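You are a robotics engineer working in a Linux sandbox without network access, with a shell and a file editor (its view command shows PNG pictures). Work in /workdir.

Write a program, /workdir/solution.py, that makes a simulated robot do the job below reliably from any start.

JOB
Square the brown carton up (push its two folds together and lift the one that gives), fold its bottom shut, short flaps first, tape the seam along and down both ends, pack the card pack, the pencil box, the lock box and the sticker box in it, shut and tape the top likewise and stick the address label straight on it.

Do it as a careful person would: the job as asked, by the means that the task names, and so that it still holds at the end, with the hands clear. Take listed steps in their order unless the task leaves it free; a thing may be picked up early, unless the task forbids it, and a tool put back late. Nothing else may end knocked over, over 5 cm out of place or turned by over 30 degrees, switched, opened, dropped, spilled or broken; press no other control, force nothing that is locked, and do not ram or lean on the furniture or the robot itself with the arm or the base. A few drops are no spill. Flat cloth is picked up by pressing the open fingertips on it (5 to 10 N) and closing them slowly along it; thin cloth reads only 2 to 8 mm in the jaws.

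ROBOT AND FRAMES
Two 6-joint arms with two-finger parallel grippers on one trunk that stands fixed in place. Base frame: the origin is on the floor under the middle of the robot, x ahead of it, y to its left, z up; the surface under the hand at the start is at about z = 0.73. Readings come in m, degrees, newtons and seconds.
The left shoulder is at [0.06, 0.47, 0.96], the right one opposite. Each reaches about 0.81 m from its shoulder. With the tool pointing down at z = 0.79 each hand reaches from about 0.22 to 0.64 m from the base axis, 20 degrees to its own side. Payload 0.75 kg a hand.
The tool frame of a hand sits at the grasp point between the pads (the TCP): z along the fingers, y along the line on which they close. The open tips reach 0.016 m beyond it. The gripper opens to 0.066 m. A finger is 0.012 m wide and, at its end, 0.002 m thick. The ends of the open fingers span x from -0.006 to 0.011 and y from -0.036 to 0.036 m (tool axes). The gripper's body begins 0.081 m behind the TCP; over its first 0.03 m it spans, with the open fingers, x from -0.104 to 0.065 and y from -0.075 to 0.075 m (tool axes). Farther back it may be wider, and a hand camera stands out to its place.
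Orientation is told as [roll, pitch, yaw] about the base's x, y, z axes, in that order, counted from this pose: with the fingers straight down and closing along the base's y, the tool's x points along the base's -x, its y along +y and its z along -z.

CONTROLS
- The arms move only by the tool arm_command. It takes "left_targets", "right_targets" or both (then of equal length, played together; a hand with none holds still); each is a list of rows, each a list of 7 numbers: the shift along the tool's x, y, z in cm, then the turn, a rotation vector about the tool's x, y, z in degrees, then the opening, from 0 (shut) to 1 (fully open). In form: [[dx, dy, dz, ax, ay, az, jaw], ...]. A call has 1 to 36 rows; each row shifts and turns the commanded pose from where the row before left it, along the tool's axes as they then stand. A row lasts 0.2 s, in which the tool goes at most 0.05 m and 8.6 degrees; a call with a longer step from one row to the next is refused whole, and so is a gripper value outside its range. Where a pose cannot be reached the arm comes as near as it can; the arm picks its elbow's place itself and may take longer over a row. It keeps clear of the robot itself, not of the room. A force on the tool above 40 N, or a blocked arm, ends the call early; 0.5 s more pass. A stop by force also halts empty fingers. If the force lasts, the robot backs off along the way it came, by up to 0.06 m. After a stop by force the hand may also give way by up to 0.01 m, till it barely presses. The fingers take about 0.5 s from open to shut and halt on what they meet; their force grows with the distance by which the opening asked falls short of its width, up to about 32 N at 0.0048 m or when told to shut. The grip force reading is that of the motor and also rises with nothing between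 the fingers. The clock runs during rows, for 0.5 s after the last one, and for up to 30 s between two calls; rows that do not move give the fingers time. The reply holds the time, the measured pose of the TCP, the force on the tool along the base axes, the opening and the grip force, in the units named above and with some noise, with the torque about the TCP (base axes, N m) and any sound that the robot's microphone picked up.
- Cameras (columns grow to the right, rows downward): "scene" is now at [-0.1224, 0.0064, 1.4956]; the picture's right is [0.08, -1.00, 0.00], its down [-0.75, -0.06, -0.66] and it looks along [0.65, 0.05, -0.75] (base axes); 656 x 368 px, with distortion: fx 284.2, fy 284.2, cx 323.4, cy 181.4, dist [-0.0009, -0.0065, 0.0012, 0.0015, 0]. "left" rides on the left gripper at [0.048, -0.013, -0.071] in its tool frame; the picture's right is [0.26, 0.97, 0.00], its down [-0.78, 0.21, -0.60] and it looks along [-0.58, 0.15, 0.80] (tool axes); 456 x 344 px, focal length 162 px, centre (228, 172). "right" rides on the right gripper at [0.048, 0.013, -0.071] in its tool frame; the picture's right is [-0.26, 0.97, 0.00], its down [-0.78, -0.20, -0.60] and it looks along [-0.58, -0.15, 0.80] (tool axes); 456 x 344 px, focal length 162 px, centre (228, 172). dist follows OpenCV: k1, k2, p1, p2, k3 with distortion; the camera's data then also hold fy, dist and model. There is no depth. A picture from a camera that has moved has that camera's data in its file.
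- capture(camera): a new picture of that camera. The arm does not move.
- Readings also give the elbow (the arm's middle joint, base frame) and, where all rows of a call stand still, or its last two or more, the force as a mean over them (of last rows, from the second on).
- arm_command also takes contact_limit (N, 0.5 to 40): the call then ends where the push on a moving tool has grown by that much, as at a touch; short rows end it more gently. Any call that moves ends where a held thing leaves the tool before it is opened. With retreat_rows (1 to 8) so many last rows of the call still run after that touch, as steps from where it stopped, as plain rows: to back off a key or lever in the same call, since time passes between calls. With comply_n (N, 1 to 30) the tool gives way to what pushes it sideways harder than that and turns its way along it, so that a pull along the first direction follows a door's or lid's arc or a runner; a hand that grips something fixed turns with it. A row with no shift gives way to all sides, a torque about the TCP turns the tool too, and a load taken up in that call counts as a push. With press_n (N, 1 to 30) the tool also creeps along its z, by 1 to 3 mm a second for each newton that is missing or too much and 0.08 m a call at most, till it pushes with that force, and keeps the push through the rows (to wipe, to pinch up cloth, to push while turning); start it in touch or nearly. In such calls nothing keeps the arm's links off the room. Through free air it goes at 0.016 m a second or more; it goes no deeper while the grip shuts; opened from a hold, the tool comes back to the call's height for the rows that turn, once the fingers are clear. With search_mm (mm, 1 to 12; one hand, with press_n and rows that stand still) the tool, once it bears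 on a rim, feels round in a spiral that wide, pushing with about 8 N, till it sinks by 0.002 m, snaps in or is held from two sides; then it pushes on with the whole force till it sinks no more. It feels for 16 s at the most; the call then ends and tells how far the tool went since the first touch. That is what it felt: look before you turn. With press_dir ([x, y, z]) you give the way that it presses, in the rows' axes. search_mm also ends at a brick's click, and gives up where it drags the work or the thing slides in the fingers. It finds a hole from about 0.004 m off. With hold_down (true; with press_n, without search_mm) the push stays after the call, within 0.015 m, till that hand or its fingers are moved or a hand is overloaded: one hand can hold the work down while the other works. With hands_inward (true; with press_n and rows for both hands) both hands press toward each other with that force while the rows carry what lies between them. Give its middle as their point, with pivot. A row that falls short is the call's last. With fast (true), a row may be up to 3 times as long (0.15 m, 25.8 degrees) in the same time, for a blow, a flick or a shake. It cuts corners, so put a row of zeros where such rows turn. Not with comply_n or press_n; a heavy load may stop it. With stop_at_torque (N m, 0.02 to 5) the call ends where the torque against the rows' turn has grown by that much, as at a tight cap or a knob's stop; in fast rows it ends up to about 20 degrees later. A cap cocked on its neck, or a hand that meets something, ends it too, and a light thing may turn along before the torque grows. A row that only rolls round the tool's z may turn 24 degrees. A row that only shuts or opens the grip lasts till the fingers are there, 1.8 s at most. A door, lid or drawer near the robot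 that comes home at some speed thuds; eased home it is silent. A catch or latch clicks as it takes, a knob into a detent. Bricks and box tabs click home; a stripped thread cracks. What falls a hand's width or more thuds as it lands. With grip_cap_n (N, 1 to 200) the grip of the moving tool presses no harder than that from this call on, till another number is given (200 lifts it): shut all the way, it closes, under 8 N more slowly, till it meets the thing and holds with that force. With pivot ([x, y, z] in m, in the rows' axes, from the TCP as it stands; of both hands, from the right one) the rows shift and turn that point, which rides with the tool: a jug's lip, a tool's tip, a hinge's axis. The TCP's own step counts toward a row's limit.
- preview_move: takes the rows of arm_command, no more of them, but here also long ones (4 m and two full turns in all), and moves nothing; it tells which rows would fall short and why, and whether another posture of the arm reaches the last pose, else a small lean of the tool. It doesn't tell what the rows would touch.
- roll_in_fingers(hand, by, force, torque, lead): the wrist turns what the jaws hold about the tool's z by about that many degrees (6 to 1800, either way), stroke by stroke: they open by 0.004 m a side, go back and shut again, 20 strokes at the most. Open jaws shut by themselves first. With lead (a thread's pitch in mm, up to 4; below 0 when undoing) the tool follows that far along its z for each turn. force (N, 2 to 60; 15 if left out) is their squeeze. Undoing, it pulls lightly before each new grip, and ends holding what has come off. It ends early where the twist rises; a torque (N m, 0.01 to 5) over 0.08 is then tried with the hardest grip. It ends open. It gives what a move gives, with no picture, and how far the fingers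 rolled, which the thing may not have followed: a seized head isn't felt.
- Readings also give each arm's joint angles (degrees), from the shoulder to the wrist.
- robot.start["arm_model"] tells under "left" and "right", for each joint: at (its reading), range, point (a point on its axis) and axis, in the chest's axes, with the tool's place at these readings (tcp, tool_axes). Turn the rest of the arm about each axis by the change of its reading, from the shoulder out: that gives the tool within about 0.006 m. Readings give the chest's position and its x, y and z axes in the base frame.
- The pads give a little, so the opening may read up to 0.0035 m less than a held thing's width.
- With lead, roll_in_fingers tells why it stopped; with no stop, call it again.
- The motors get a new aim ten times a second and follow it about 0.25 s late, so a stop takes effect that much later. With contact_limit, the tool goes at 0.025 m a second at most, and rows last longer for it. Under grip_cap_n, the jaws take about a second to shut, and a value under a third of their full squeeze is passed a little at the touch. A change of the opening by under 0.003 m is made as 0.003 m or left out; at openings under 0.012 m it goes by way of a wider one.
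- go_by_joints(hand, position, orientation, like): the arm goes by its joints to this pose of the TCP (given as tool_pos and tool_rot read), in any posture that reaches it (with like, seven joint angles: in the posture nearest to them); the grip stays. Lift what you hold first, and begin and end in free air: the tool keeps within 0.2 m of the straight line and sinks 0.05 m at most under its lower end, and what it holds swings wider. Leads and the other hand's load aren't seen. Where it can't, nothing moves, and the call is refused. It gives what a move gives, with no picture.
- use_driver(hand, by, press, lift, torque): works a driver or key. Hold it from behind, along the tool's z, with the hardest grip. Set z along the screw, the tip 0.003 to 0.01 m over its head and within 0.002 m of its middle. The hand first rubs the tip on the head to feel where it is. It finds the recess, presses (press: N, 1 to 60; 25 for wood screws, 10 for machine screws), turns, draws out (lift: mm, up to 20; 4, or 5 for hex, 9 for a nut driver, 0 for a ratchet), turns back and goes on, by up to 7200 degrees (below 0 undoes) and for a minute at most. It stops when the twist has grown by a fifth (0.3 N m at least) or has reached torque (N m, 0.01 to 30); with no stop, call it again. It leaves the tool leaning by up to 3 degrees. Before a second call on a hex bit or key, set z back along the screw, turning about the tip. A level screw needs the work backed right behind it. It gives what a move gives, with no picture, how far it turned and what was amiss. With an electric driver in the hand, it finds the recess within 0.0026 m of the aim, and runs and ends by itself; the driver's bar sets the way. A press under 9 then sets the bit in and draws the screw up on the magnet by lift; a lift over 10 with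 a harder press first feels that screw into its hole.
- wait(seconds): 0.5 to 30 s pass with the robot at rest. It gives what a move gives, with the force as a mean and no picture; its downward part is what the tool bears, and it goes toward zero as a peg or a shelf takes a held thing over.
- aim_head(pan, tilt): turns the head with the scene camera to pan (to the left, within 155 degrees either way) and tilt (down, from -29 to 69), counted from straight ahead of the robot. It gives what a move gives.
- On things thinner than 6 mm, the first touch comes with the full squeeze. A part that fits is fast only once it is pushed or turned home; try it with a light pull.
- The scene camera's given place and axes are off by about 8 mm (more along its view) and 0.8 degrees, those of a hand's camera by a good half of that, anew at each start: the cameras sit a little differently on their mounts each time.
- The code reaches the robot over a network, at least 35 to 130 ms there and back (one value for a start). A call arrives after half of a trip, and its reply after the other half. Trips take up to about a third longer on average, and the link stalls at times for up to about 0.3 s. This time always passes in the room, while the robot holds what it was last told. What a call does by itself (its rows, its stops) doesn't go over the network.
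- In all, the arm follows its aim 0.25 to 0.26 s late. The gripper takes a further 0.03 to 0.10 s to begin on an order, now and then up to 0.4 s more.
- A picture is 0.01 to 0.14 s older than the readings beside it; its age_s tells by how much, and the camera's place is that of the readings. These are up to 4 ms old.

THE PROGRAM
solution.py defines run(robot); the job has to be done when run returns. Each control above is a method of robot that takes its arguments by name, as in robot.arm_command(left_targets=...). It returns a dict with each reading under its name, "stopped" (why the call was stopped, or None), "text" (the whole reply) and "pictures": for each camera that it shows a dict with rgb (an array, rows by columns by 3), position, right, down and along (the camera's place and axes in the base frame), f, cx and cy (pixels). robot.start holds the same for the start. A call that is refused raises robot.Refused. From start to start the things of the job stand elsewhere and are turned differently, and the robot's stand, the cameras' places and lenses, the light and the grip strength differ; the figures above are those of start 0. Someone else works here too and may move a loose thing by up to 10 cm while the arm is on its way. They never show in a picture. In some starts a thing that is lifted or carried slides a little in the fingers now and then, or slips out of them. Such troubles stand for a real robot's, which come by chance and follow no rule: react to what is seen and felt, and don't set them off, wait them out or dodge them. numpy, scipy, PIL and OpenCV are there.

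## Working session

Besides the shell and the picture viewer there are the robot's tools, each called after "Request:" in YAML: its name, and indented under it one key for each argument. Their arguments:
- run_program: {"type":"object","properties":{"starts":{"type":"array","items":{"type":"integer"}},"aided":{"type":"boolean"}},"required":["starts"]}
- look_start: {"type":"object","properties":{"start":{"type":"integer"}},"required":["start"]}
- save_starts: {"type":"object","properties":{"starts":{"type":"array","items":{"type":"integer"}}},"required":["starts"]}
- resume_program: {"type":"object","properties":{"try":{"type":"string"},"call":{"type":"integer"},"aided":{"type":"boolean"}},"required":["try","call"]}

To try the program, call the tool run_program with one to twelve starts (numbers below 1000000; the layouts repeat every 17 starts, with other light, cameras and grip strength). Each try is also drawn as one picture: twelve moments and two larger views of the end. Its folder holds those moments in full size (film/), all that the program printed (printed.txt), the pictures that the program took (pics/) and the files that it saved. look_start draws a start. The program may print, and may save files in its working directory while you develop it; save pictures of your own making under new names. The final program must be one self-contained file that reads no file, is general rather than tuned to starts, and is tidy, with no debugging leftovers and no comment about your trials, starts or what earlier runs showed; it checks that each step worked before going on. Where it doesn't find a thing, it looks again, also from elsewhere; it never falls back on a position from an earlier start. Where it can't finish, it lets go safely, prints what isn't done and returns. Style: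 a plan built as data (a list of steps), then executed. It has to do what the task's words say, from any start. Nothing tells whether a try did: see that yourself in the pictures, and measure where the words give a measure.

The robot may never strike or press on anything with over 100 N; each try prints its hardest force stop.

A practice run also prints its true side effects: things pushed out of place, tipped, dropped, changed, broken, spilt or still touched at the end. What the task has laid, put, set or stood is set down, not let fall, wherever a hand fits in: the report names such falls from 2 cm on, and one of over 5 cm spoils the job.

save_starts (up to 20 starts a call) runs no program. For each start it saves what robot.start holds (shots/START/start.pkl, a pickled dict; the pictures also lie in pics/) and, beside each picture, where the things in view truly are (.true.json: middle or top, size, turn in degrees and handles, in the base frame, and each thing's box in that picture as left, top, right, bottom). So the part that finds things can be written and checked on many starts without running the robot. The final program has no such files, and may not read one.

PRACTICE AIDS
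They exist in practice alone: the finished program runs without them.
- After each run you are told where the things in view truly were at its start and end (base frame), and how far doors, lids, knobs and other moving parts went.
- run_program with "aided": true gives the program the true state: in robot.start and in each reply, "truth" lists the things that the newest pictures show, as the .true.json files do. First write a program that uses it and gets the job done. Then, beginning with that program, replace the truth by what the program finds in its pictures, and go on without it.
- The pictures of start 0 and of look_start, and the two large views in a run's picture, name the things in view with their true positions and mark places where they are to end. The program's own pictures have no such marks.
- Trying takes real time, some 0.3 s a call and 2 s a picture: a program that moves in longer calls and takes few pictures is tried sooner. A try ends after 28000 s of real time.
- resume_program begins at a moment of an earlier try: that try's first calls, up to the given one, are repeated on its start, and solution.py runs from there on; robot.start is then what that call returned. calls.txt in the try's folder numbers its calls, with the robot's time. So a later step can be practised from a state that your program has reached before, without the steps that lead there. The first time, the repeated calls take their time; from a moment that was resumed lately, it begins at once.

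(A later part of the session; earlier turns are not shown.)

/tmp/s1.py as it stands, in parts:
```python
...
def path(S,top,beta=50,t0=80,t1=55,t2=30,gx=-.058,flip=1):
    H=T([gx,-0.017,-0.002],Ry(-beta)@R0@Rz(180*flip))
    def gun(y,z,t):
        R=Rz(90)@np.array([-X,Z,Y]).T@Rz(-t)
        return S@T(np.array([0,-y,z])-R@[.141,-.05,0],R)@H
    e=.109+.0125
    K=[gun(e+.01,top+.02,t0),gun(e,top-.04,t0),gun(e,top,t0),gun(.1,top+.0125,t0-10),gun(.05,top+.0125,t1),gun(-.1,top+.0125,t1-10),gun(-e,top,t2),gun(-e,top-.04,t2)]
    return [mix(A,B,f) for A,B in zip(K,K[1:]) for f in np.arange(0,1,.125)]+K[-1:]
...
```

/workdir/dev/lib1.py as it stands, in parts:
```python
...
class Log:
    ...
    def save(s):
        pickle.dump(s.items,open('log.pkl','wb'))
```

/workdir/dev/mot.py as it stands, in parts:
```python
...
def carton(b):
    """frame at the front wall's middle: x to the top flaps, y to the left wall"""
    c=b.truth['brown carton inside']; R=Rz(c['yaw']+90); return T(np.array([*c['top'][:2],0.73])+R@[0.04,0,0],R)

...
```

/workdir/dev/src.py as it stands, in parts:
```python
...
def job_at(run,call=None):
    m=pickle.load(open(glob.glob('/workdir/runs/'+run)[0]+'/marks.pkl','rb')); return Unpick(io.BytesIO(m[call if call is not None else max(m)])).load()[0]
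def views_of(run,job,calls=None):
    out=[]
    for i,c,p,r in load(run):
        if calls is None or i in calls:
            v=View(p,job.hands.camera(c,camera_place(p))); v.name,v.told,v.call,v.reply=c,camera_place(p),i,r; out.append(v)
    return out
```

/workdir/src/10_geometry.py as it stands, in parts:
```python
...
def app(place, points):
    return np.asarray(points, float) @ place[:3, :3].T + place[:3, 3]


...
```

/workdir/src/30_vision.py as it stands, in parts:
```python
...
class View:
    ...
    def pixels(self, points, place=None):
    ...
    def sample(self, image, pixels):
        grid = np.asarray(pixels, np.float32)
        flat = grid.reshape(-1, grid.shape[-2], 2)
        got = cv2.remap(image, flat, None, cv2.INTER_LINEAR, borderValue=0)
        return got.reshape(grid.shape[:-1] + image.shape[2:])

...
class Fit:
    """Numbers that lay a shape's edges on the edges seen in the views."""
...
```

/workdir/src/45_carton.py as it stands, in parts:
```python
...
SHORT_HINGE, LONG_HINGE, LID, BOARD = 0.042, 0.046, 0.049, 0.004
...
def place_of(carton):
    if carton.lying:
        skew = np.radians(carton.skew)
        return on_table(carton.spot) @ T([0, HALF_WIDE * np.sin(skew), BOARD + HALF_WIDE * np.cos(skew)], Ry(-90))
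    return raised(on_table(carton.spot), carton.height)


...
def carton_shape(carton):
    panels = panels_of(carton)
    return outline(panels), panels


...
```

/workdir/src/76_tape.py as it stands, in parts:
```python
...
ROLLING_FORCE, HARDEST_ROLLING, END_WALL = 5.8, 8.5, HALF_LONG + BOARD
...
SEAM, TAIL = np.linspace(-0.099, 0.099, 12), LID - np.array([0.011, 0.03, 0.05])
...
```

```bash
cd /workdir; cat src/50_hands.py
```

```text
# ---------------------------------------------------------------- moving the hands

REST = {"left": np.array([15.0, -15, 120, 10, 65, 0]), "right": np.array([15.0, -15, 120, 10, 65, 0])}
Load = namedtuple("Load", "weight middle points")
NO_LOAD = Load(0.0, np.zeros(3), np.zeros((0, 3)))


def rows_between(a, b, step, turn):
    return max(1, int(np.ceil(max(apart(a, b) / (step, turn)) - 1e-6)))


def joint_line(hand, *stations):
    """Poses along straight lines in joint space."""
    poses = []
    for a, b in zip(stations, stations[1:]):
        count = 1 + int(max(np.abs(b - a).max() / 9, *apart(pose_at(hand, a), pose_at(hand, b)) / (0.036, 7.2)))
        poses += [pose_at(hand, a + (b - a) * share) for share in shares(count)]
    return poses


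class Hands:
    """Moves the arms. Poses here are true ones: the joints' offsets and friction are allowed for."""

    def __init__(self, robot):
        self.robot, self.reading, self.heard = robot, robot.start, ""
        self.offsets = {hand: np.zeros(6) for hand in SIDE}
        self.mount = {hand: inv(self.read(hand)) @ camera_place(robot.start["pictures"][hand]) for hand in SIDE}
        self.camera_error = {camera: np.zeros(6) for camera in ("scene", *SIDE)}
        self.sent = {hand: self.read(hand) for hand in SIDE}
        self.aim = dict(self.sent)
        self.jaw = {hand: min(1.0, self.gap(hand) / WIDE_OPEN) for hand in SIDE}
        self.heading = {hand: np.zeros(6) for hand in SIDE}
        self.trim = {hand: np.zeros(6) for hand in SIDE}
        self.load = {hand: NO_LOAD for hand in SIDE}
        self.room = {}

    # readings

    def read(self, hand):
        turn = Rotation.from_euler("xyz", self.reading[hand + "_tool_rot"], degrees=True).as_matrix()
        return T(self.reading[hand + "_tool_pos"], turn @ DOWN)

    def true(self, hand, read_pose, offsets=None):
        joints, load = joints_for(hand, read_pose)[0], self.load[hand]
        flex = JOINT_FLEX * joint_torques(hand, joints, -load.weight * Z, load.middle)
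        return pose_at(hand, joints + flex + (self.offsets[hand] if offsets is None else offsets))

    def at(self, hand):
        return self.true(hand, self.read(hand))

    def tips(self, hand):
        return app(self.at(hand), 0.016 * Z)

    def gap(self, hand):
        return self.reading[hand + "_finger_gap"]

    def moment(self, hand):
        return np.array(self.reading[hand + "_moment"])

    def call(self, control, **arguments):
        reply = getattr(self.robot, control)(**arguments)
        if "left_tool_pos" in reply:
            self.reading = reply
        self.heard += " " + str(reply.get("heard", ""))
        return reply

    # pictures

    def camera(self, name, told, error=None, offsets=None):
        """Where a camera truly is when it is told to be there."""
        error = self.camera_error[name] if error is None else error
        if name == "scene":
            return nudged(told, error)
        return self.true(name, told @ inv(self.mount[name]), offsets) @ nudged(self.mount[name], error)

    def view(self, name):
        picture = self.call("capture", camera=name)["pictures"][name]
        view = View(picture, self.camera(name, camera_place(picture)))
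        view.name, view.told = name, camera_place(picture)
        return view

    # moves

    def anchor(self, hand):
        """Makes the robot's commanded pose a known one."""
        angles = Rotation.from_matrix(self.read(hand)[:3, :3] @ DOWN).as_euler("xyz", degrees=True)
        self.sent[hand], self.aim[hand] = self.read(hand), self.at(hand)
        self.call("go_by_joints", hand=hand, position=self.read(hand)[:3, 3].tolist(), orientation=angles.tolist())

    def orders(self, hand, poses):
        """The poses to command so that the hand truly follows these."""
        before, heading, load, out = joints_for(hand, self.aim[hand])[0], self.heading[hand], self.load[hand], []
        for pose in poses:
            joints, spare = joints_for(hand, pose)
            if spare < -6 or np.abs(joints - before).max() > 200:
                raise Trouble(f"the {hand} arm cannot reach {pose[:3, 3].round(3)} that way")
            heading = np.clip(heading + (joints - before) / 0.3, -1, 1)
            bearing = (JOINT_GIVE + JOINT_FLEX) * joint_torques(hand, joints, load.weight * Z, load.middle)
            bearing += JOINT_SAG * joint_torques(hand, joints, Z, -0.1 * Z)
            extra = JOINT_LAG * heading + bearing + self.trim[hand] - self.offsets[hand]
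            out.append(pose_at(hand, joints + extra))
            before = joints
        self.heading[hand] = heading
        return out

    def play(self, paths, jaws=None, **options):
        """Runs one pose a row for each hand; a jaw is one value or one a row. False if a force stopped it."""
        count = max(map(len, paths.values()))
        padded = lambda values: list(values) + [values[-1]] * (count - len(values))
        jaws = {hand: padded(np.atleast_1d((jaws or {}).get(hand, self.jaw[hand]))) for hand in paths}
        orders = {hand: self.orders(hand, padded(poses)) for hand, poses in paths.items()}
        done = 0
        while done < count:
            rows, last, source = {hand: [] for hand in paths}, dict(self.sent), []
            for k in range(done, count):
                parts = max(rows_between(last[hand], orders[hand][k], 0.049, 8.5) for hand in paths)
                if source and len(source) + parts > 36:
                    break
                for hand in paths:
                    start = last[hand]
                    for share in shares(parts):
                        pose = mix(start, orders[hand][k], share)
                        change, last[hand] = inv(last[hand]) @ pose, pose
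                        rows[hand].append([*map(float, change[:3, 3] * 100), *map(float, rotv(change[:3, :3])), float(jaws[hand][k])])
                source += [k] * parts
            reply = self.call("arm_command", **{hand + "_targets": rows[hand] for hand in paths}, **options)
            self.sent, done = last, source[-1] + 1
            self.jaw.update({hand: jaws[hand][done - 1] for hand in paths})
            short = [key.split()[0] for key in reply if "out of reach" in key]
            for hand in paths if reply["stopped"] else short:
                self.sent[hand], self.aim[hand] = self.read(hand), self.at(hand)
            if short:
                raise Trouble(f"the {short[0]} arm fell short of its aim")
            if reply["stopped"] and "held thing left" not in reply["stopped"]:
                return False
            for hand in paths:
                if reply["stopped"] and hand in reply["stopped"].split(":")[0] and self.load[hand].weight:
                    self.load[hand] = NO_LOAD
                    raise Slipped(f"what the {hand} hand carried has slipped out of its fingers")
            if reply["stopped"]:
                done = source[int(reply["stopped"].split("row ")[1].split()[0].strip(":")) - 1]
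        self.aim.update({hand: poses[-1] for hand, poses in paths.items()})
        return True

    def move(self, ways, jaws=None, step=0.035, turn=7.0, hold=0, **options):
        """Straight lines through the poses; the hands keep in step from pose to pose."""
        ways = {hand: [way] if isinstance(way, np.ndarray) else list(way) for hand, way in ways.items()}
        paths = {hand: [self.aim[hand]] for hand in ways}
        for k in range(max(map(len, ways.values()))):
            goals = {hand: way[min(k, len(way) - 1)] for hand, way in ways.items()}
            count = max(rows_between(paths[hand][-1], goal, step, turn) for hand, goal in goals.items())
            for hand, goal in goals.items():
                start = paths[hand][-1]
                paths[hand] += [mix(start, goal, share) for share in shares(count)]
        if not self.play({hand: path[1:] + path[-1:] * hold for hand, path in paths.items()}, jaws, **options):
            raise Trouble("a move was stopped by a force")

    def grip(self, jaws, force=200):
        rows = 3 if force > 30 else 6
        self.play({hand: [self.aim[hand]] * rows for hand in jaws}, jaws, grip_cap_n=force)

    def settle(self, *hands, within=0.002):
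        """Takes out what the hands still miss their aim by; for hands in free air."""
        for doubt in (0.5, 0.0):
            off = [hand for hand in hands if np.linalg.norm(self.tips(hand) - app(self.aim[hand], 0.016 * Z)) > within]
            for hand in off:
                miss = joints_for(hand, self.aim[hand])[0] - joints_for(hand, self.at(hand))[0]
                reversal = (np.sign(miss) - self.heading[hand]) * (np.abs(miss) > 0.15)
                self.heading[hand] = self.heading[hand] + reversal
                self.trim[hand] = np.clip(self.trim[hand] + miss * (np.abs(miss) > 0.15) - doubt * reversal * JOINT_LAG, -3, 3)
            if off:
                self.play({hand: [self.aim[hand]] for hand in off})

    # free ways

    def points(self, hand, pose, jaw=None):
        return np.vstack([hand_points(pose, self.jaw[hand] if jaw is None else jaw), app(pose, self.load[hand].points)])

    def spare(self, hand, pose):
        """How many degrees the joints keep from their ends."""
        joints, spare = joints_for(hand, pose)
        return min(spare + 4, joints_for(hand, pose_at(hand, joints - self.offsets[hand]))[1])

    def hovering(self, hand, pose, by):
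        """The pose raised by this much, leaning toward the shoulder as far as the arm needs to reach it."""
        point = app(pose, 0.016 * Z) + by * Z
        axis = unit(np.cross(Z, shoulder(hand) - point))
        poses = [tip(point, rotm(axis * lean) @ pose[:3, :3]) for lean in range(0, 31, 3)]
        return max(poses, key=lambda pose: min(self.spare(hand, pose), 8))

    def clearance(self, hand, poses, jaw=None, ignore=(), other=None):
        """The least room along the poses: from the table, the robot, the things on the table and the other hand."""
        own = np.vstack([self.points(hand, pose, jaw) for pose in poses])
        arm = np.vstack([forearm_points(hand, joints_for(hand, pose)[0]) for pose in poses])
        room = [min(self.spare(hand, pose) for pose in poses) * 0.006, own[:, 2].min() - TABLE + 0.012, off_the_robot(own) + 0.012]
        for name, boxes in self.room.items():
            for box in boxes if name not in ignore else ():
                room += [box_distance(own, *box).min(), box_distance(arm, *box).min() - 0.03]
        if other is not None:
            theirs = self.points(OTHER[hand], other)
            their_arm = forearm_points(OTHER[hand], joints_for(OTHER[hand], other)[0])
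            room += [cdist(own, theirs).min() - 0.025, cdist(own, their_arm).min() - 0.04, cdist(arm, theirs).min() - 0.04]
        return min(room)

    def route(self, hand, goal, jaw, ignore=(), other=None):
        """The shortest of many ways to the goal that keeps clear of everything known."""
        start = self.aim[hand]
        other = self.aim[OTHER[hand]] if other is None else other
        room = lambda poses: self.clearance(hand, poses, jaw, ignore, other)
        ends = room([start]), room([goal])
        first, last = joints_for(hand, start)[0], joints_for(hand, goal)[0]
        random = np.random.default_rng(0)
        near = lambda pose, back, up: joints_for(hand, raised(backed(pose, back), up))[0]
        exits = [(0, 0), (0, 0.05), (0.04, 0.02), (0, 0.1), (0.06, 0.08), (0, 0.17)]
        middles = [[], [REST[hand]], [(first + last) / 2 - [12, 12, 0, 0, 0, 0]]]
        middles += [[(first + last) / 2 + random.normal(size=6) * [18, 18, 18, 25, 20, 25]] for _ in range(8)]
        ways = [[first, *([near(start, *a)] if any(a) else []), *middle, *([near(goal, *b)] if any(b) else []), last]
                for a in exits for b in exits for middle in middles]
        ways.sort(key=lambda way: np.abs(np.diff(way, axis=0) * [2, 2, 1.5, 1, 1, 1]).max(1).sum())
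        best = (-np.inf, None)
        for way in ways:
            poses = joint_line(hand, *way)
            slack = 0.0
            for pose in poses[::-1]:
                needed = min(0.022, *(end - 0.002 + 0.3 * apart(pose, place)[0] for end, place in zip(ends, (start, goal))))
                slack = min(slack, room([pose]) - needed)
                if slack < best[0]:
                    break
            if slack >= 0:
                return poses
            if slack > best[0]:
                best = (slack, poses)
        if best[0] < -0.012:
            raise Trouble(f"no free way for the {hand} hand to {goal[:3, 3].round(3)}")
        return best[1]

    def travel(self, goals, jaws=None, ignore=()):
        """Takes the hands through free air to their goals, together where their ways keep apart."""
        jaws = jaws or {}
        wide = {hand: max(self.jaw[hand], jaws.get(hand, 0)) for hand in goals}
        for hand in goals:
            self.trim[hand] = np.zeros(6)
        batches = [{hand: None} for hand in goals]
        if len(goals) == 2:
            paths = {hand: self.route(hand, goal, wide[hand], ignore, goals[OTHER[hand]]) for hand, goal in goals.items()}
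            pairs = [[path[min(k, len(path) - 1)] for path in paths.values()] for k in range(max(map(len, paths.values())))]
            if all(cdist(*map(self.points, paths, pair)).min() > 0.05 for pair in pairs):
                batches = [paths]
        for batch in batches:
            paths = {hand: path or self.route(hand, goals[hand], wide[hand], ignore) for hand, path in batch.items()}
            if not self.play(paths, jaws):
                raise Trouble("a hand met something on its way")

    def rest(self, *hands):
        self.travel({hand: pose_at(hand, REST[hand]) for hand in hands or SIDE})
```

```bash
cd /workdir; ls runs | tail -8; ls runs/103*/pics | tail -6; cat dev/pics.py; cat src/45_carton.py; sed -n 1,110p src/30_vision.py
```

```text
096_start14
097_start14
098_start14
099_start14
100_start14
101_start14
102_start14
103_start14
264_scene.json
264_scene.png
266_right.json
266_right.png
267_scene.json
267_scene.png
import sys,glob
from PIL import Image
# pics.py RUNGLOB cam last_n [x0,y0,x1,y1] [cols] [skip]
d=glob.glob('/workdir/runs/'+sys.argv[1])[0]; cam=sys.argv[2]
fs=sorted(glob.glob(f'{d}/pics/*_{cam}.png')) if cam!='film' else sorted(glob.glob(f'{d}/film/*.png'))
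sel=sys.argv[3]
fs=fs[-int(sel):] if sel.isdigit() else eval('fs['+sel+']')
box=eval(sys.argv[4]) if len(sys.argv)>4 and sys.argv[4]!='-' else None
cols=int(sys.argv[5]) if len(sys.argv)>5 else min(3,len(fs))
ims=[Image.open(f).crop(box) if box else Image.open(f) for f in fs]
w=min(1400//cols,ims[0].width*4); h=w*ims[0].height//ims[0].width
W=Image.new('RGB',(w*cols,h*((len(ims)+cols-1)//cols)))
for i,m in enumerate(ims): W.paste(m.resize((w,h),Image.LANCZOS),((i%cols)*w,(i//cols)*h))
W.save('/workdir/v/a.png'); print([f.split('/')[-1] for f in fs],W.size)
# ---------------------------------------------------------------- the opened carton

# Its place is the middle of its four walls: y along the seam toward the near end, x toward the left long wall.
HALF_WIDE, HALF_LONG, FLAP = 0.075, 0.105, 0.076
SHORT_HINGE, LONG_HINGE, LID, BOARD = 0.042, 0.046, 0.049, 0.004
ON_FLAPS, ON_BOTTOM = LONG_HINGE + FLAP, LID
Carton = namedtuple("Carton", "spot skew flaps height lying", defaults=(False,))
OPEN, SHUT = (0.0,) * 4, (90.0,) * 4  # the upper flaps: left, near, right, far; inward counts up


def place_of(carton):
    if carton.lying:
        skew = np.radians(carton.skew)
        return on_table(carton.spot) @ T([0, HALF_WIDE * np.sin(skew), BOARD + HALF_WIDE * np.cos(skew)], Ry(-90))
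    return raised(on_table(carton.spot), carton.height)


def panels_of(carton):
    """Walls and flaps as parallelograms, each beginning with its hinge."""
    across, along = HALF_WIDE * Rz(carton.skew)[:, 0] + BOARD / 2 * X, (HALF_LONG + BOARD / 2) * Y
    corners = np.array([across - along, across + along, along - across, -across - along])
    panels = []
    for k, angle in enumerate(np.radians(carton.flaps)):
        start, end, hinge = corners[k], corners[(k + 1) % 4], (LONG_HINGE, SHORT_HINGE)[k % 2] * Z
        run = unit(end - start)
        panels.append([start - hinge, end - hinge, end + hinge, start + hinge])
        swings = [(hinge, np.cos(angle) * Z + np.sin(angle) * np.cross(Z, run))] if k % 2 == 0 or min(carton.flaps[::2]) < 75 else []
        for level, way in swings + ([(-hinge, -Z)] if carton.height == ON_FLAPS else []):
            a, b = start + level + BOARD * run * (k % 2), end + level - BOARD * run * (k % 2)
            panels.append([a, b, b + FLAP * way, a + FLAP * way])
    return app(place_of(carton), panels)


def carton_shape(carton):
    panels = panels_of(carton)
    return outline(panels), panels


def carton_box(carton):
    place = on_table(carton.spot)
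    points = app(inv(place), panels_of(carton).reshape(-1, 3))
    low, high = points.min(0), points.max(0)
    return place @ T((low + high) / 2 * [1, 1, 0]), (*(high - low + BOARD)[:2], high[2] + BOARD)


# ---------------------------------------------------------------- pictures and edge fitting

CELL = 0.004
GRID = np.stack(np.meshgrid(np.arange(0.17, 0.87, CELL), np.arange(-0.76, 0.6, CELL), TABLE, indexing="ij"), -1)[:, :, 0]
WOOD = np.array([0.0, 0.25, 0.27])
Colour = namedtuple("Colour", "hue width palest deepest darkest lightest", defaults=(9.0, -1.0, 9.0))


def camera_place(picture):
    axes = np.array([picture["right"], picture["down"], picture["along"]], float).T
    u, _, v = np.linalg.svd(axes)
    return T(picture["position"], u @ v)


class View:
    """A picture and where its camera stood; free marks what is not the robot, body what is neither wood nor card."""

    def __init__(self, picture, place):
        self.place, self.rgb = place, np.asarray(picture["rgb"])
        self.focal = np.array([picture["f"], picture.get("fy", picture["f"])], float)
        self.centre = np.array([picture["cx"], picture["cy"]], float) - 0.5
        self.lens = np.array(picture.get("dist", np.zeros(5)), float)
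        r, g, b = np.moveaxis(np.log(self.rgb.astype(np.float32) + 12), 2, 0)
        self.tones = np.dstack([(r + g + b) / 3, 1.5 * (r - g), 1.0 * (g - b)])
        soft = cv2.GaussianBlur(self.rgb, (0, 0), 1).astype(np.float32)
        top, low = soft.max(2), soft.min(2)
        robot = ((top < 100) & (top - low < 9 + 0.12 * top)).astype(np.uint8)
        robot = cv2.morphologyEx(robot, cv2.MORPH_OPEN, np.ones((5, 5), np.uint8))
        self.free = 1 - cv2.dilate(robot, np.ones((3, 3), np.uint8)).astype(np.float32)
        self.wood = self.wood_tones()
        self.body = np.clip(np.linalg.norm((self.tones - self.wood)[..., 1:], axis=2) / 0.1 - 1.1, 0, 1)

    def pixels(self, points, place=None):
        local = app(inv(self.place if place is None else place), points)
        x, y = np.moveaxis(local[..., :2] / np.maximum(local[..., 2:], 1e-3), -1, 0)
        k1, k2, p1, p2, k3 = self.lens
        r2 = np.minimum(x * x + y * y, 4)
        gain = 1 + r2 * (k1 + r2 * (k2 + r2 * k3))
        bent = [x * gain + 2 * p1 * x * y + p2 * (r2 + 2 * x * x), y * gain + 2 * p2 * x * y + p1 * (r2 + 2 * y * y)]
        return np.stack(bent, -1) * self.focal + self.centre

    def on_level(self, pixels, height):
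        """The points at this height that the pixels show."""
        matrix = np.array([[self.focal[0], 0, self.centre[0]], [0, self.focal[1], self.centre[1]], [0, 0, 1]])
        flat = cv2.undistortPoints(np.array(pixels, np.float64).reshape(-1, 1, 2), matrix, self.lens)[:, 0]
        rays = np.c_[flat, np.ones(len(flat))] @ self.place[:3, :3].T
        return self.place[:3, 3] + rays * ((height - self.place[2, 3]) / np.minimum(rays[:, 2:], -1e-3))

    def sample(self, image, pixels):
        grid = np.asarray(pixels, np.float32)
        flat = grid.reshape(-1, grid.shape[-2], 2)
        got = cv2.remap(image, flat, None, cv2.INTER_LINEAR, borderValue=0)
        return got.reshape(grid.shape[:-1] + image.shape[2:])

    def plan(self, image, height, grid=GRID):
        """The image as seen from above, if all in it lay at this height."""
        return self.sample(image, self.pixels(grid + (height - TABLE) * Z))

    def wood_tones(self):
        """The wood in the middle of the table is the measure of all colours."""
        middle = GRID[30:112:2, 45:260:2]
        shown = self.plan(self.free, TABLE, middle) > 0.9
        tones = self.plan(self.tones, TABLE, middle)[shown] if shown.sum() > 200 else self.tones[self.free > 0]
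        return np.median(tones, axis=0) if len(tones) else np.zeros(3, np.float32)

    def painted(self, colour):
        """1 where a pixel has this colour, else 0."""
        light, red, yellow = np.moveaxis(cv2.GaussianBlur(self.tones, (0, 0), 0.6) - self.wood + WOOD, 2, 0)
        depth, hue = np.hypot(red, yellow), np.degrees(np.arctan2(yellow, red))
        right = (np.abs(wrap(hue - colour.hue)) <= colour.width) & (depth >= colour.palest) & (depth < colour.deepest)
        return (right & (light > colour.darkest) & (light < colour.lightest)).astype(np.float32)

    def uncover(self, points):
        """Tells that what is dark between these points is not the robot."""
        if (app(inv(self.place), points)[:, 2] > 0.03).all():
            hull = cv2.convexHull(self.pixels(points).clip(-2000, 2000).astype(np.int32))
            cv2.fillConvexPoly(self.free, hull, 1.0)
            cv2.polylines(self.free, [hull], True, 1.0, 9)

    def edge_strength(self, ends, inside, reach):
        """For each short line: how much of an edge or dark streak runs beside it, pixel by pixel, 0 to 1."""
        run = ends[:, 1] - ends[:, 0]
        normal = run[:, ::-1] * [-1, 1] / np.linalg.norm(run, axis=1, keepdims=True)
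        along = ends[:, None, 0] + run[:, None] * np.linspace(0.05, 0.95, 10)[:, None]
        grid = along[:, :, None] + normal[:, None, None] * np.arange(-reach - 3, reach + 4)[:, None]
        tones = self.sample(self.tones, grid).mean(1)
        step = gaussian_filter1d(tones, 1.1, axis=1, order=1) * 1.1
        streak = gaussian_filter1d(tones[..., 0], 1.1, axis=1, order=2).clip(0) * 1.5
        energy = np.sqrt((step ** 2).sum(2) + streak ** 2)
        entering = gaussian_filter1d(self.sample(self.body, grid).mean(1), 1.5, axis=1, order=1) * inside[:, None]
        likely = np.where(inside[:, None] == 0, 1, np.clip(entering * 7, 0, 1))
        energy = np.where(inside[:, None] == 0, energy, np.linalg.norm(step * [0.4, 1, 1], axis=2))
        hidden = maximum_filter1d(1 - self.sample(self.free, grid).mean(1), 5, axis=1) > 0.05
        return normal, (likely * energy / (energy + 0.014))[:, 3:-3], hidden[:, 3:-3]


def covered(eye, points, faces):
    """Which points lie behind one of the faces (parallelograms), seen from the eye."""
    if not len(faces):
        return np.zeros(len(points), bool)
    corner, u, v = faces[:, 0], faces[:, 1] - faces[:, 0], faces[:, 3] - faces[:, 0]
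    normal = np.cross(u, v)
    rays = points - eye
    share = ((corner - eye) * normal).sum(1) / (rays @ normal.T + 1e-12)
    hit = eye + rays[:, None] * share[..., None] - corner
    area = (normal ** 2).sum(1)
    a, b = (hit * np.cross(v, normal)).sum(2) / area, (hit * np.cross(normal, u)).sum(2) / area
    before = (1 - share) * np.linalg.norm(rays, axis=1)[:, None] > 0.005
    return (before & (share > 0) & (a > 0) & (a < 1) & (b > 0) & (b < 1)).any(1)
```

```bash
cd /workdir; python3 - <<'E'
from PIL import Image
d='runs/103_start14/pics/'
a=Image.open(d+'267_scene.png').crop((290,130,490,310)).resize((800,720),Image.LANCZOS)
b=Image.open(d+'266_right.png').resize((684,516))
W=Image.new('RGB',(1484,720)); W.paste(a,(0,0)); W.paste(b,(800,0)); W.save('v/a.png')
E
```

```text
(no output)
```

View /workdir/v/a.png

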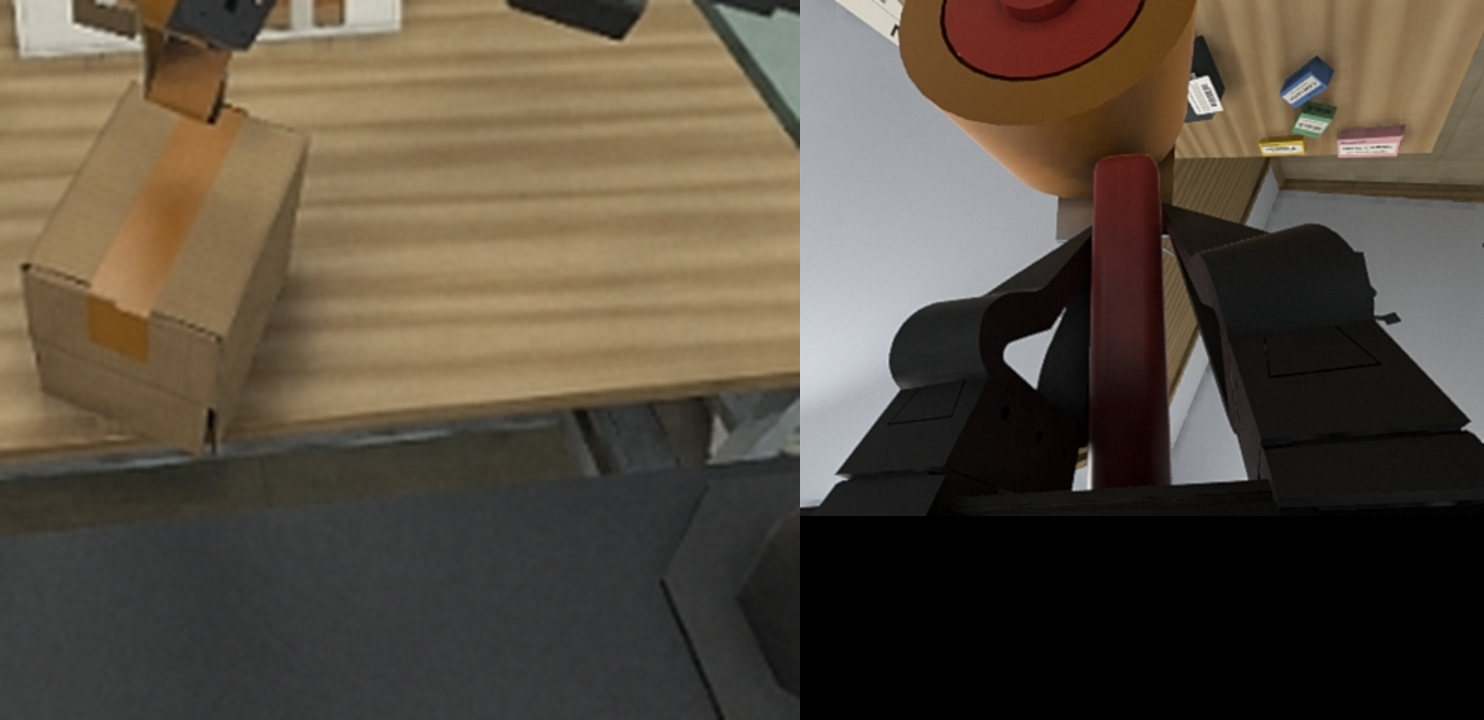

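```bash
cd /workdir; cat dev/src.py | head -60; cat runs/103*/log.txt | grep -n "TRUE" | tail -3; cat runs/103*/pics/267_scene.true.json 2>/dev/null | head -c 300
```

```text
import glob as _g
for _f in sorted(_g.glob('/workdir/src/*.py')): exec(compile(open(_f).read(),_f,'exec'))
import pickle,json,glob,os,sys,time
np.set_printoptions(precision=3,suppress=True,linewidth=190)
def read(r,h): return T(r[h+'_tool_pos'],Rotation.from_euler('xyz',r[h+'_tool_rot'],degrees=True).as_matrix()@DOWN)
from PIL import Image
def load(run):
    """list of (call, camera, picture, reply)"""
    d=glob.glob('/workdir/runs/'+run)[0]; out=[]; last={}; J={}
    for f in sorted(glob.glob(d+'/pics/*.json')): J[f]=json.load(open(f))
    used=set()
    for i,(n,k,r) in enumerate(x for x in pickle.load(open(d+"/log.pkl","rb")) if x[0]!='joints'):
        last=r={**last,**r}
        for c,p in r['pictures'].items():
            f=[x for x,j in J.items() if x not in used and x.endswith(c+'.json') and np.allclose(j['position'],p['position'],atol=1e-4) and abs(j.get('age_s',0)-p.get('age_s',0))<1e-4]
            if f: used.add(f[0]); out.append((i,c,dict(p,rgb=np.array(Image.open(f[0].replace('.json','.png')).convert('RGB'))),r))
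    return out
def draw(view,shape,place=None,s=2,crop=None,mask=False):
    im=view.rgb.copy()
    if mask: im[view.free<.5]=(im[view.free<.5]*.5+[0,0,90]).astype(np.uint8)
    im=cv2.resize(im,None,fx=s,fy=s,interpolation=cv2.INTER_CUBIC); P=Pieces(view,shape,place)
    if len(P.edge):
        P.nearest_edges()
        for e,f,t,h in zip(P.ends,P.found,P.trust,P.hidden[:,4]):
            a,b=((e+.5)*s-.5)*16; a,b=a*.75+b*.25,a*.25+b*.75
            cv2.line(im,tuple(a.astype(int)),tuple(b.astype(int)),(0,120,255) if h else (0,255,0) if t>.4 and abs(f)<1.5 else (255,0,0),1,cv2.LINE_AA,4)
    if crop: im=im[int(crop[1]*s):int(crop[3]*s),int(crop[0]*s):int(crop[2]*s)]
    return im
def sheet(ims,cols,name='a'):
    h=max(i.shape[0] for i in ims); w=max(i.shape[1] for i in ims); ims=[np.pad(i,((0,h-i.shape[0]),(0,w-i.shape[1]),(0,0))) for i in ims]; ims+=[ims[0]*0]*(-len(ims)%cols)
    Image.fromarray(np.vstack([np.hstack(ims[i:i+cols]) for i in range(0,len(ims),cols)])).save(f'/workdir/v/{name}.png')
SURVEYS={int(d.split('start')[1])%17:os.path.basename(d) for d in sorted(glob.glob('/workdir/runs/071_*'))+sorted(glob.glob('/workdir/runs/07[23]_*'))}
def truth_of(L):
    tr={}
    for i,c,p,r in L:
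        for t in r.get('truth',[]): tr[t['name']]=t
    return tr
def true_spots(tr):
    o={n:np.array([*tr[n]['centre'][:2],tr[n]['yaw']]) for n in ITEMS}
    c=tr['brown carton inside']; o['flat']=np.array([*(np.array(c['top'])+Rz(c['yaw']+90)@[.04,0,0])[:2],c['yaw']+90])
    o['gun']=np.array([*tr['red tape gun']['centre'][:2],tr['red tape gun']['yaw']]); t=tr['label feeder']; o['feeder']=np.array([*t['centre'][:2],t['yaw']+90]); return o
def miss(n,a,b):
    d=np.array(a)-b; d[2]=wrap(d[2],90 if n=='sticker box' else 180 if n in ITEMS else 360); return d*[1000,1000,1]
import io
class Unpick(pickle.Unpickler):
    def persistent_load(s,n): return globals()[n]
def job_at(run,call=None):
    m=pickle.load(open(glob.glob('/workdir/runs/'+run)[0]+'/marks.pkl','rb')); return Unpick(io.BytesIO(m[call if call is not None else max(m)])).load()[0]
def views_of(run,job,calls=None):
    out=[]
    for i,c,p,r in load(run):
        if calls is None or i in calls:
            v=View(p,job.hands.camera(c,camera_place(p))); v.name,v.told,v.call,v.reply=c,camera_place(p),i,r; out.append(v)
    return out
44:   TRUE  BBF=90 FBF=90 LBF=90 LW=88 RBF=90 at 403,-96,893 yaw 63 |roller -17,144,136 t 55 gz -2,-3 H -47,-23,-10 -5,-47,12 M 0.21
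```

```bash
cd /workdir; cat > dev/t1.py <<'E'
import sys; sys.path.insert(0,'/workdir/dev')
from src import *
job=job_at('103*'); V=[v for v in views_of('103*',job) if v.name=='scene']; v=V[-1]
c=job.carton._replace(spot=np.array([.403,-.096,63-0.]))
print(job.carton)
st=lambda x:job.carton._replace(spot=x[:3],skew=x[3])
f=Fit([v],lambda x:carton_shape(st(x)),[*job.carton.spot,job.carton.skew],[.01,.01,4,1]); print(f.values,f.score,f.seen)
pl=place_of(st(f.values))
for z in np.arange(.045,-.03,-.005):
    P=app(pl,[[x,END_WALL,z] for x in (-.045,0,.045)]); t=v.sample(v.tones,v.pixels(P)[None])[0]; print(round(z,3),(t[1]-(t[0]+t[2])/2).round(2))
for y in SEAM:
    P=app(pl,[[x,y,LID] for x in (-.045,-.01,.01,.045)]); t=v.sample(v.tones,v.pixels(P)[None])[0]; print(round(y,3),((t[1]+t[2]-t[0]-t[3])/2).round(2))
E
python3 dev/t1.py
```

```text
Traceback (most recent call last):
  File "/workdir/dev/t1.py", line 3, in <module>
    job=job_at('103*'); V=[v for v in views_of('103*',job) if v.name=='scene']; v=V[-1]
  File "/workdir/dev/src.py", line 48, in job_at
    m=pickle.load(open(glob.glob('/workdir/runs/'+run)[0]+'/marks.pkl','rb')); return Unpick(io.BytesIO(m[call if call is not None else max(m)])).load()[0]
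                                                                                                                                        ~~~^^^
ValueError: max() iterable argument is empty
```

```bash
cd /workdir; sed -i "s/job=job_at('103\*')/job=job_at('094_start14',165)/" dev/t1.py; python3 dev/t1.py
```

```text
Carton(spot=array([ 0.406, -0.102, 61.817]), skew=np.float64(-0.9374705713787446), flaps=(90.0, 90.0, 90.0, 90.0), height=0.122, lying=False)
[ 0.404 -0.099 61.107 -1.111] 0.6895668434295907 52
0.045 [0.27 0.1  0.03]
0.04 [-0.04  0.21  0.29]
0.035 [-0.25  0.33  0.49]
0.03 [-0.22  0.31  0.48]
0.025 [-0.23  0.31  0.52]
0.02 [-0.22  0.29  0.53]
0.015 [-0.22  0.3   0.5 ]
0.01 [-0.2   0.29  0.49]
0.005 [-0.22  0.29  0.5 ]
0.0 [-0.21  0.3   0.49]
-0.005 [-0.23  0.28  0.49]
-0.01 [-0.22  0.25  0.41]
-0.015 [-0.08  0.14  0.19]
-0.02 [-0.    0.05  0.06]
-0.025 [0.01 0.02 0.02]
-0.099 [-0.07  0.1   0.04]
-0.081 [-0.24  0.24  0.24]
-0.063 [-0.12  0.23  0.23]
-0.045 [-0.09  0.22  0.19]
-0.027 [-0.1   0.23  0.18]
-0.009 [-0.16  0.24  0.19]
0.009 [-0.24  0.28  0.29]
0.027 [-0.19  0.28  0.29]
0.045 [-0.11  0.23  0.21]
0.063 [-0.04  0.2   0.13]
0.081 [0.03 0.14 0.06]
0.099 [0.17 0.1  0.01]
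```

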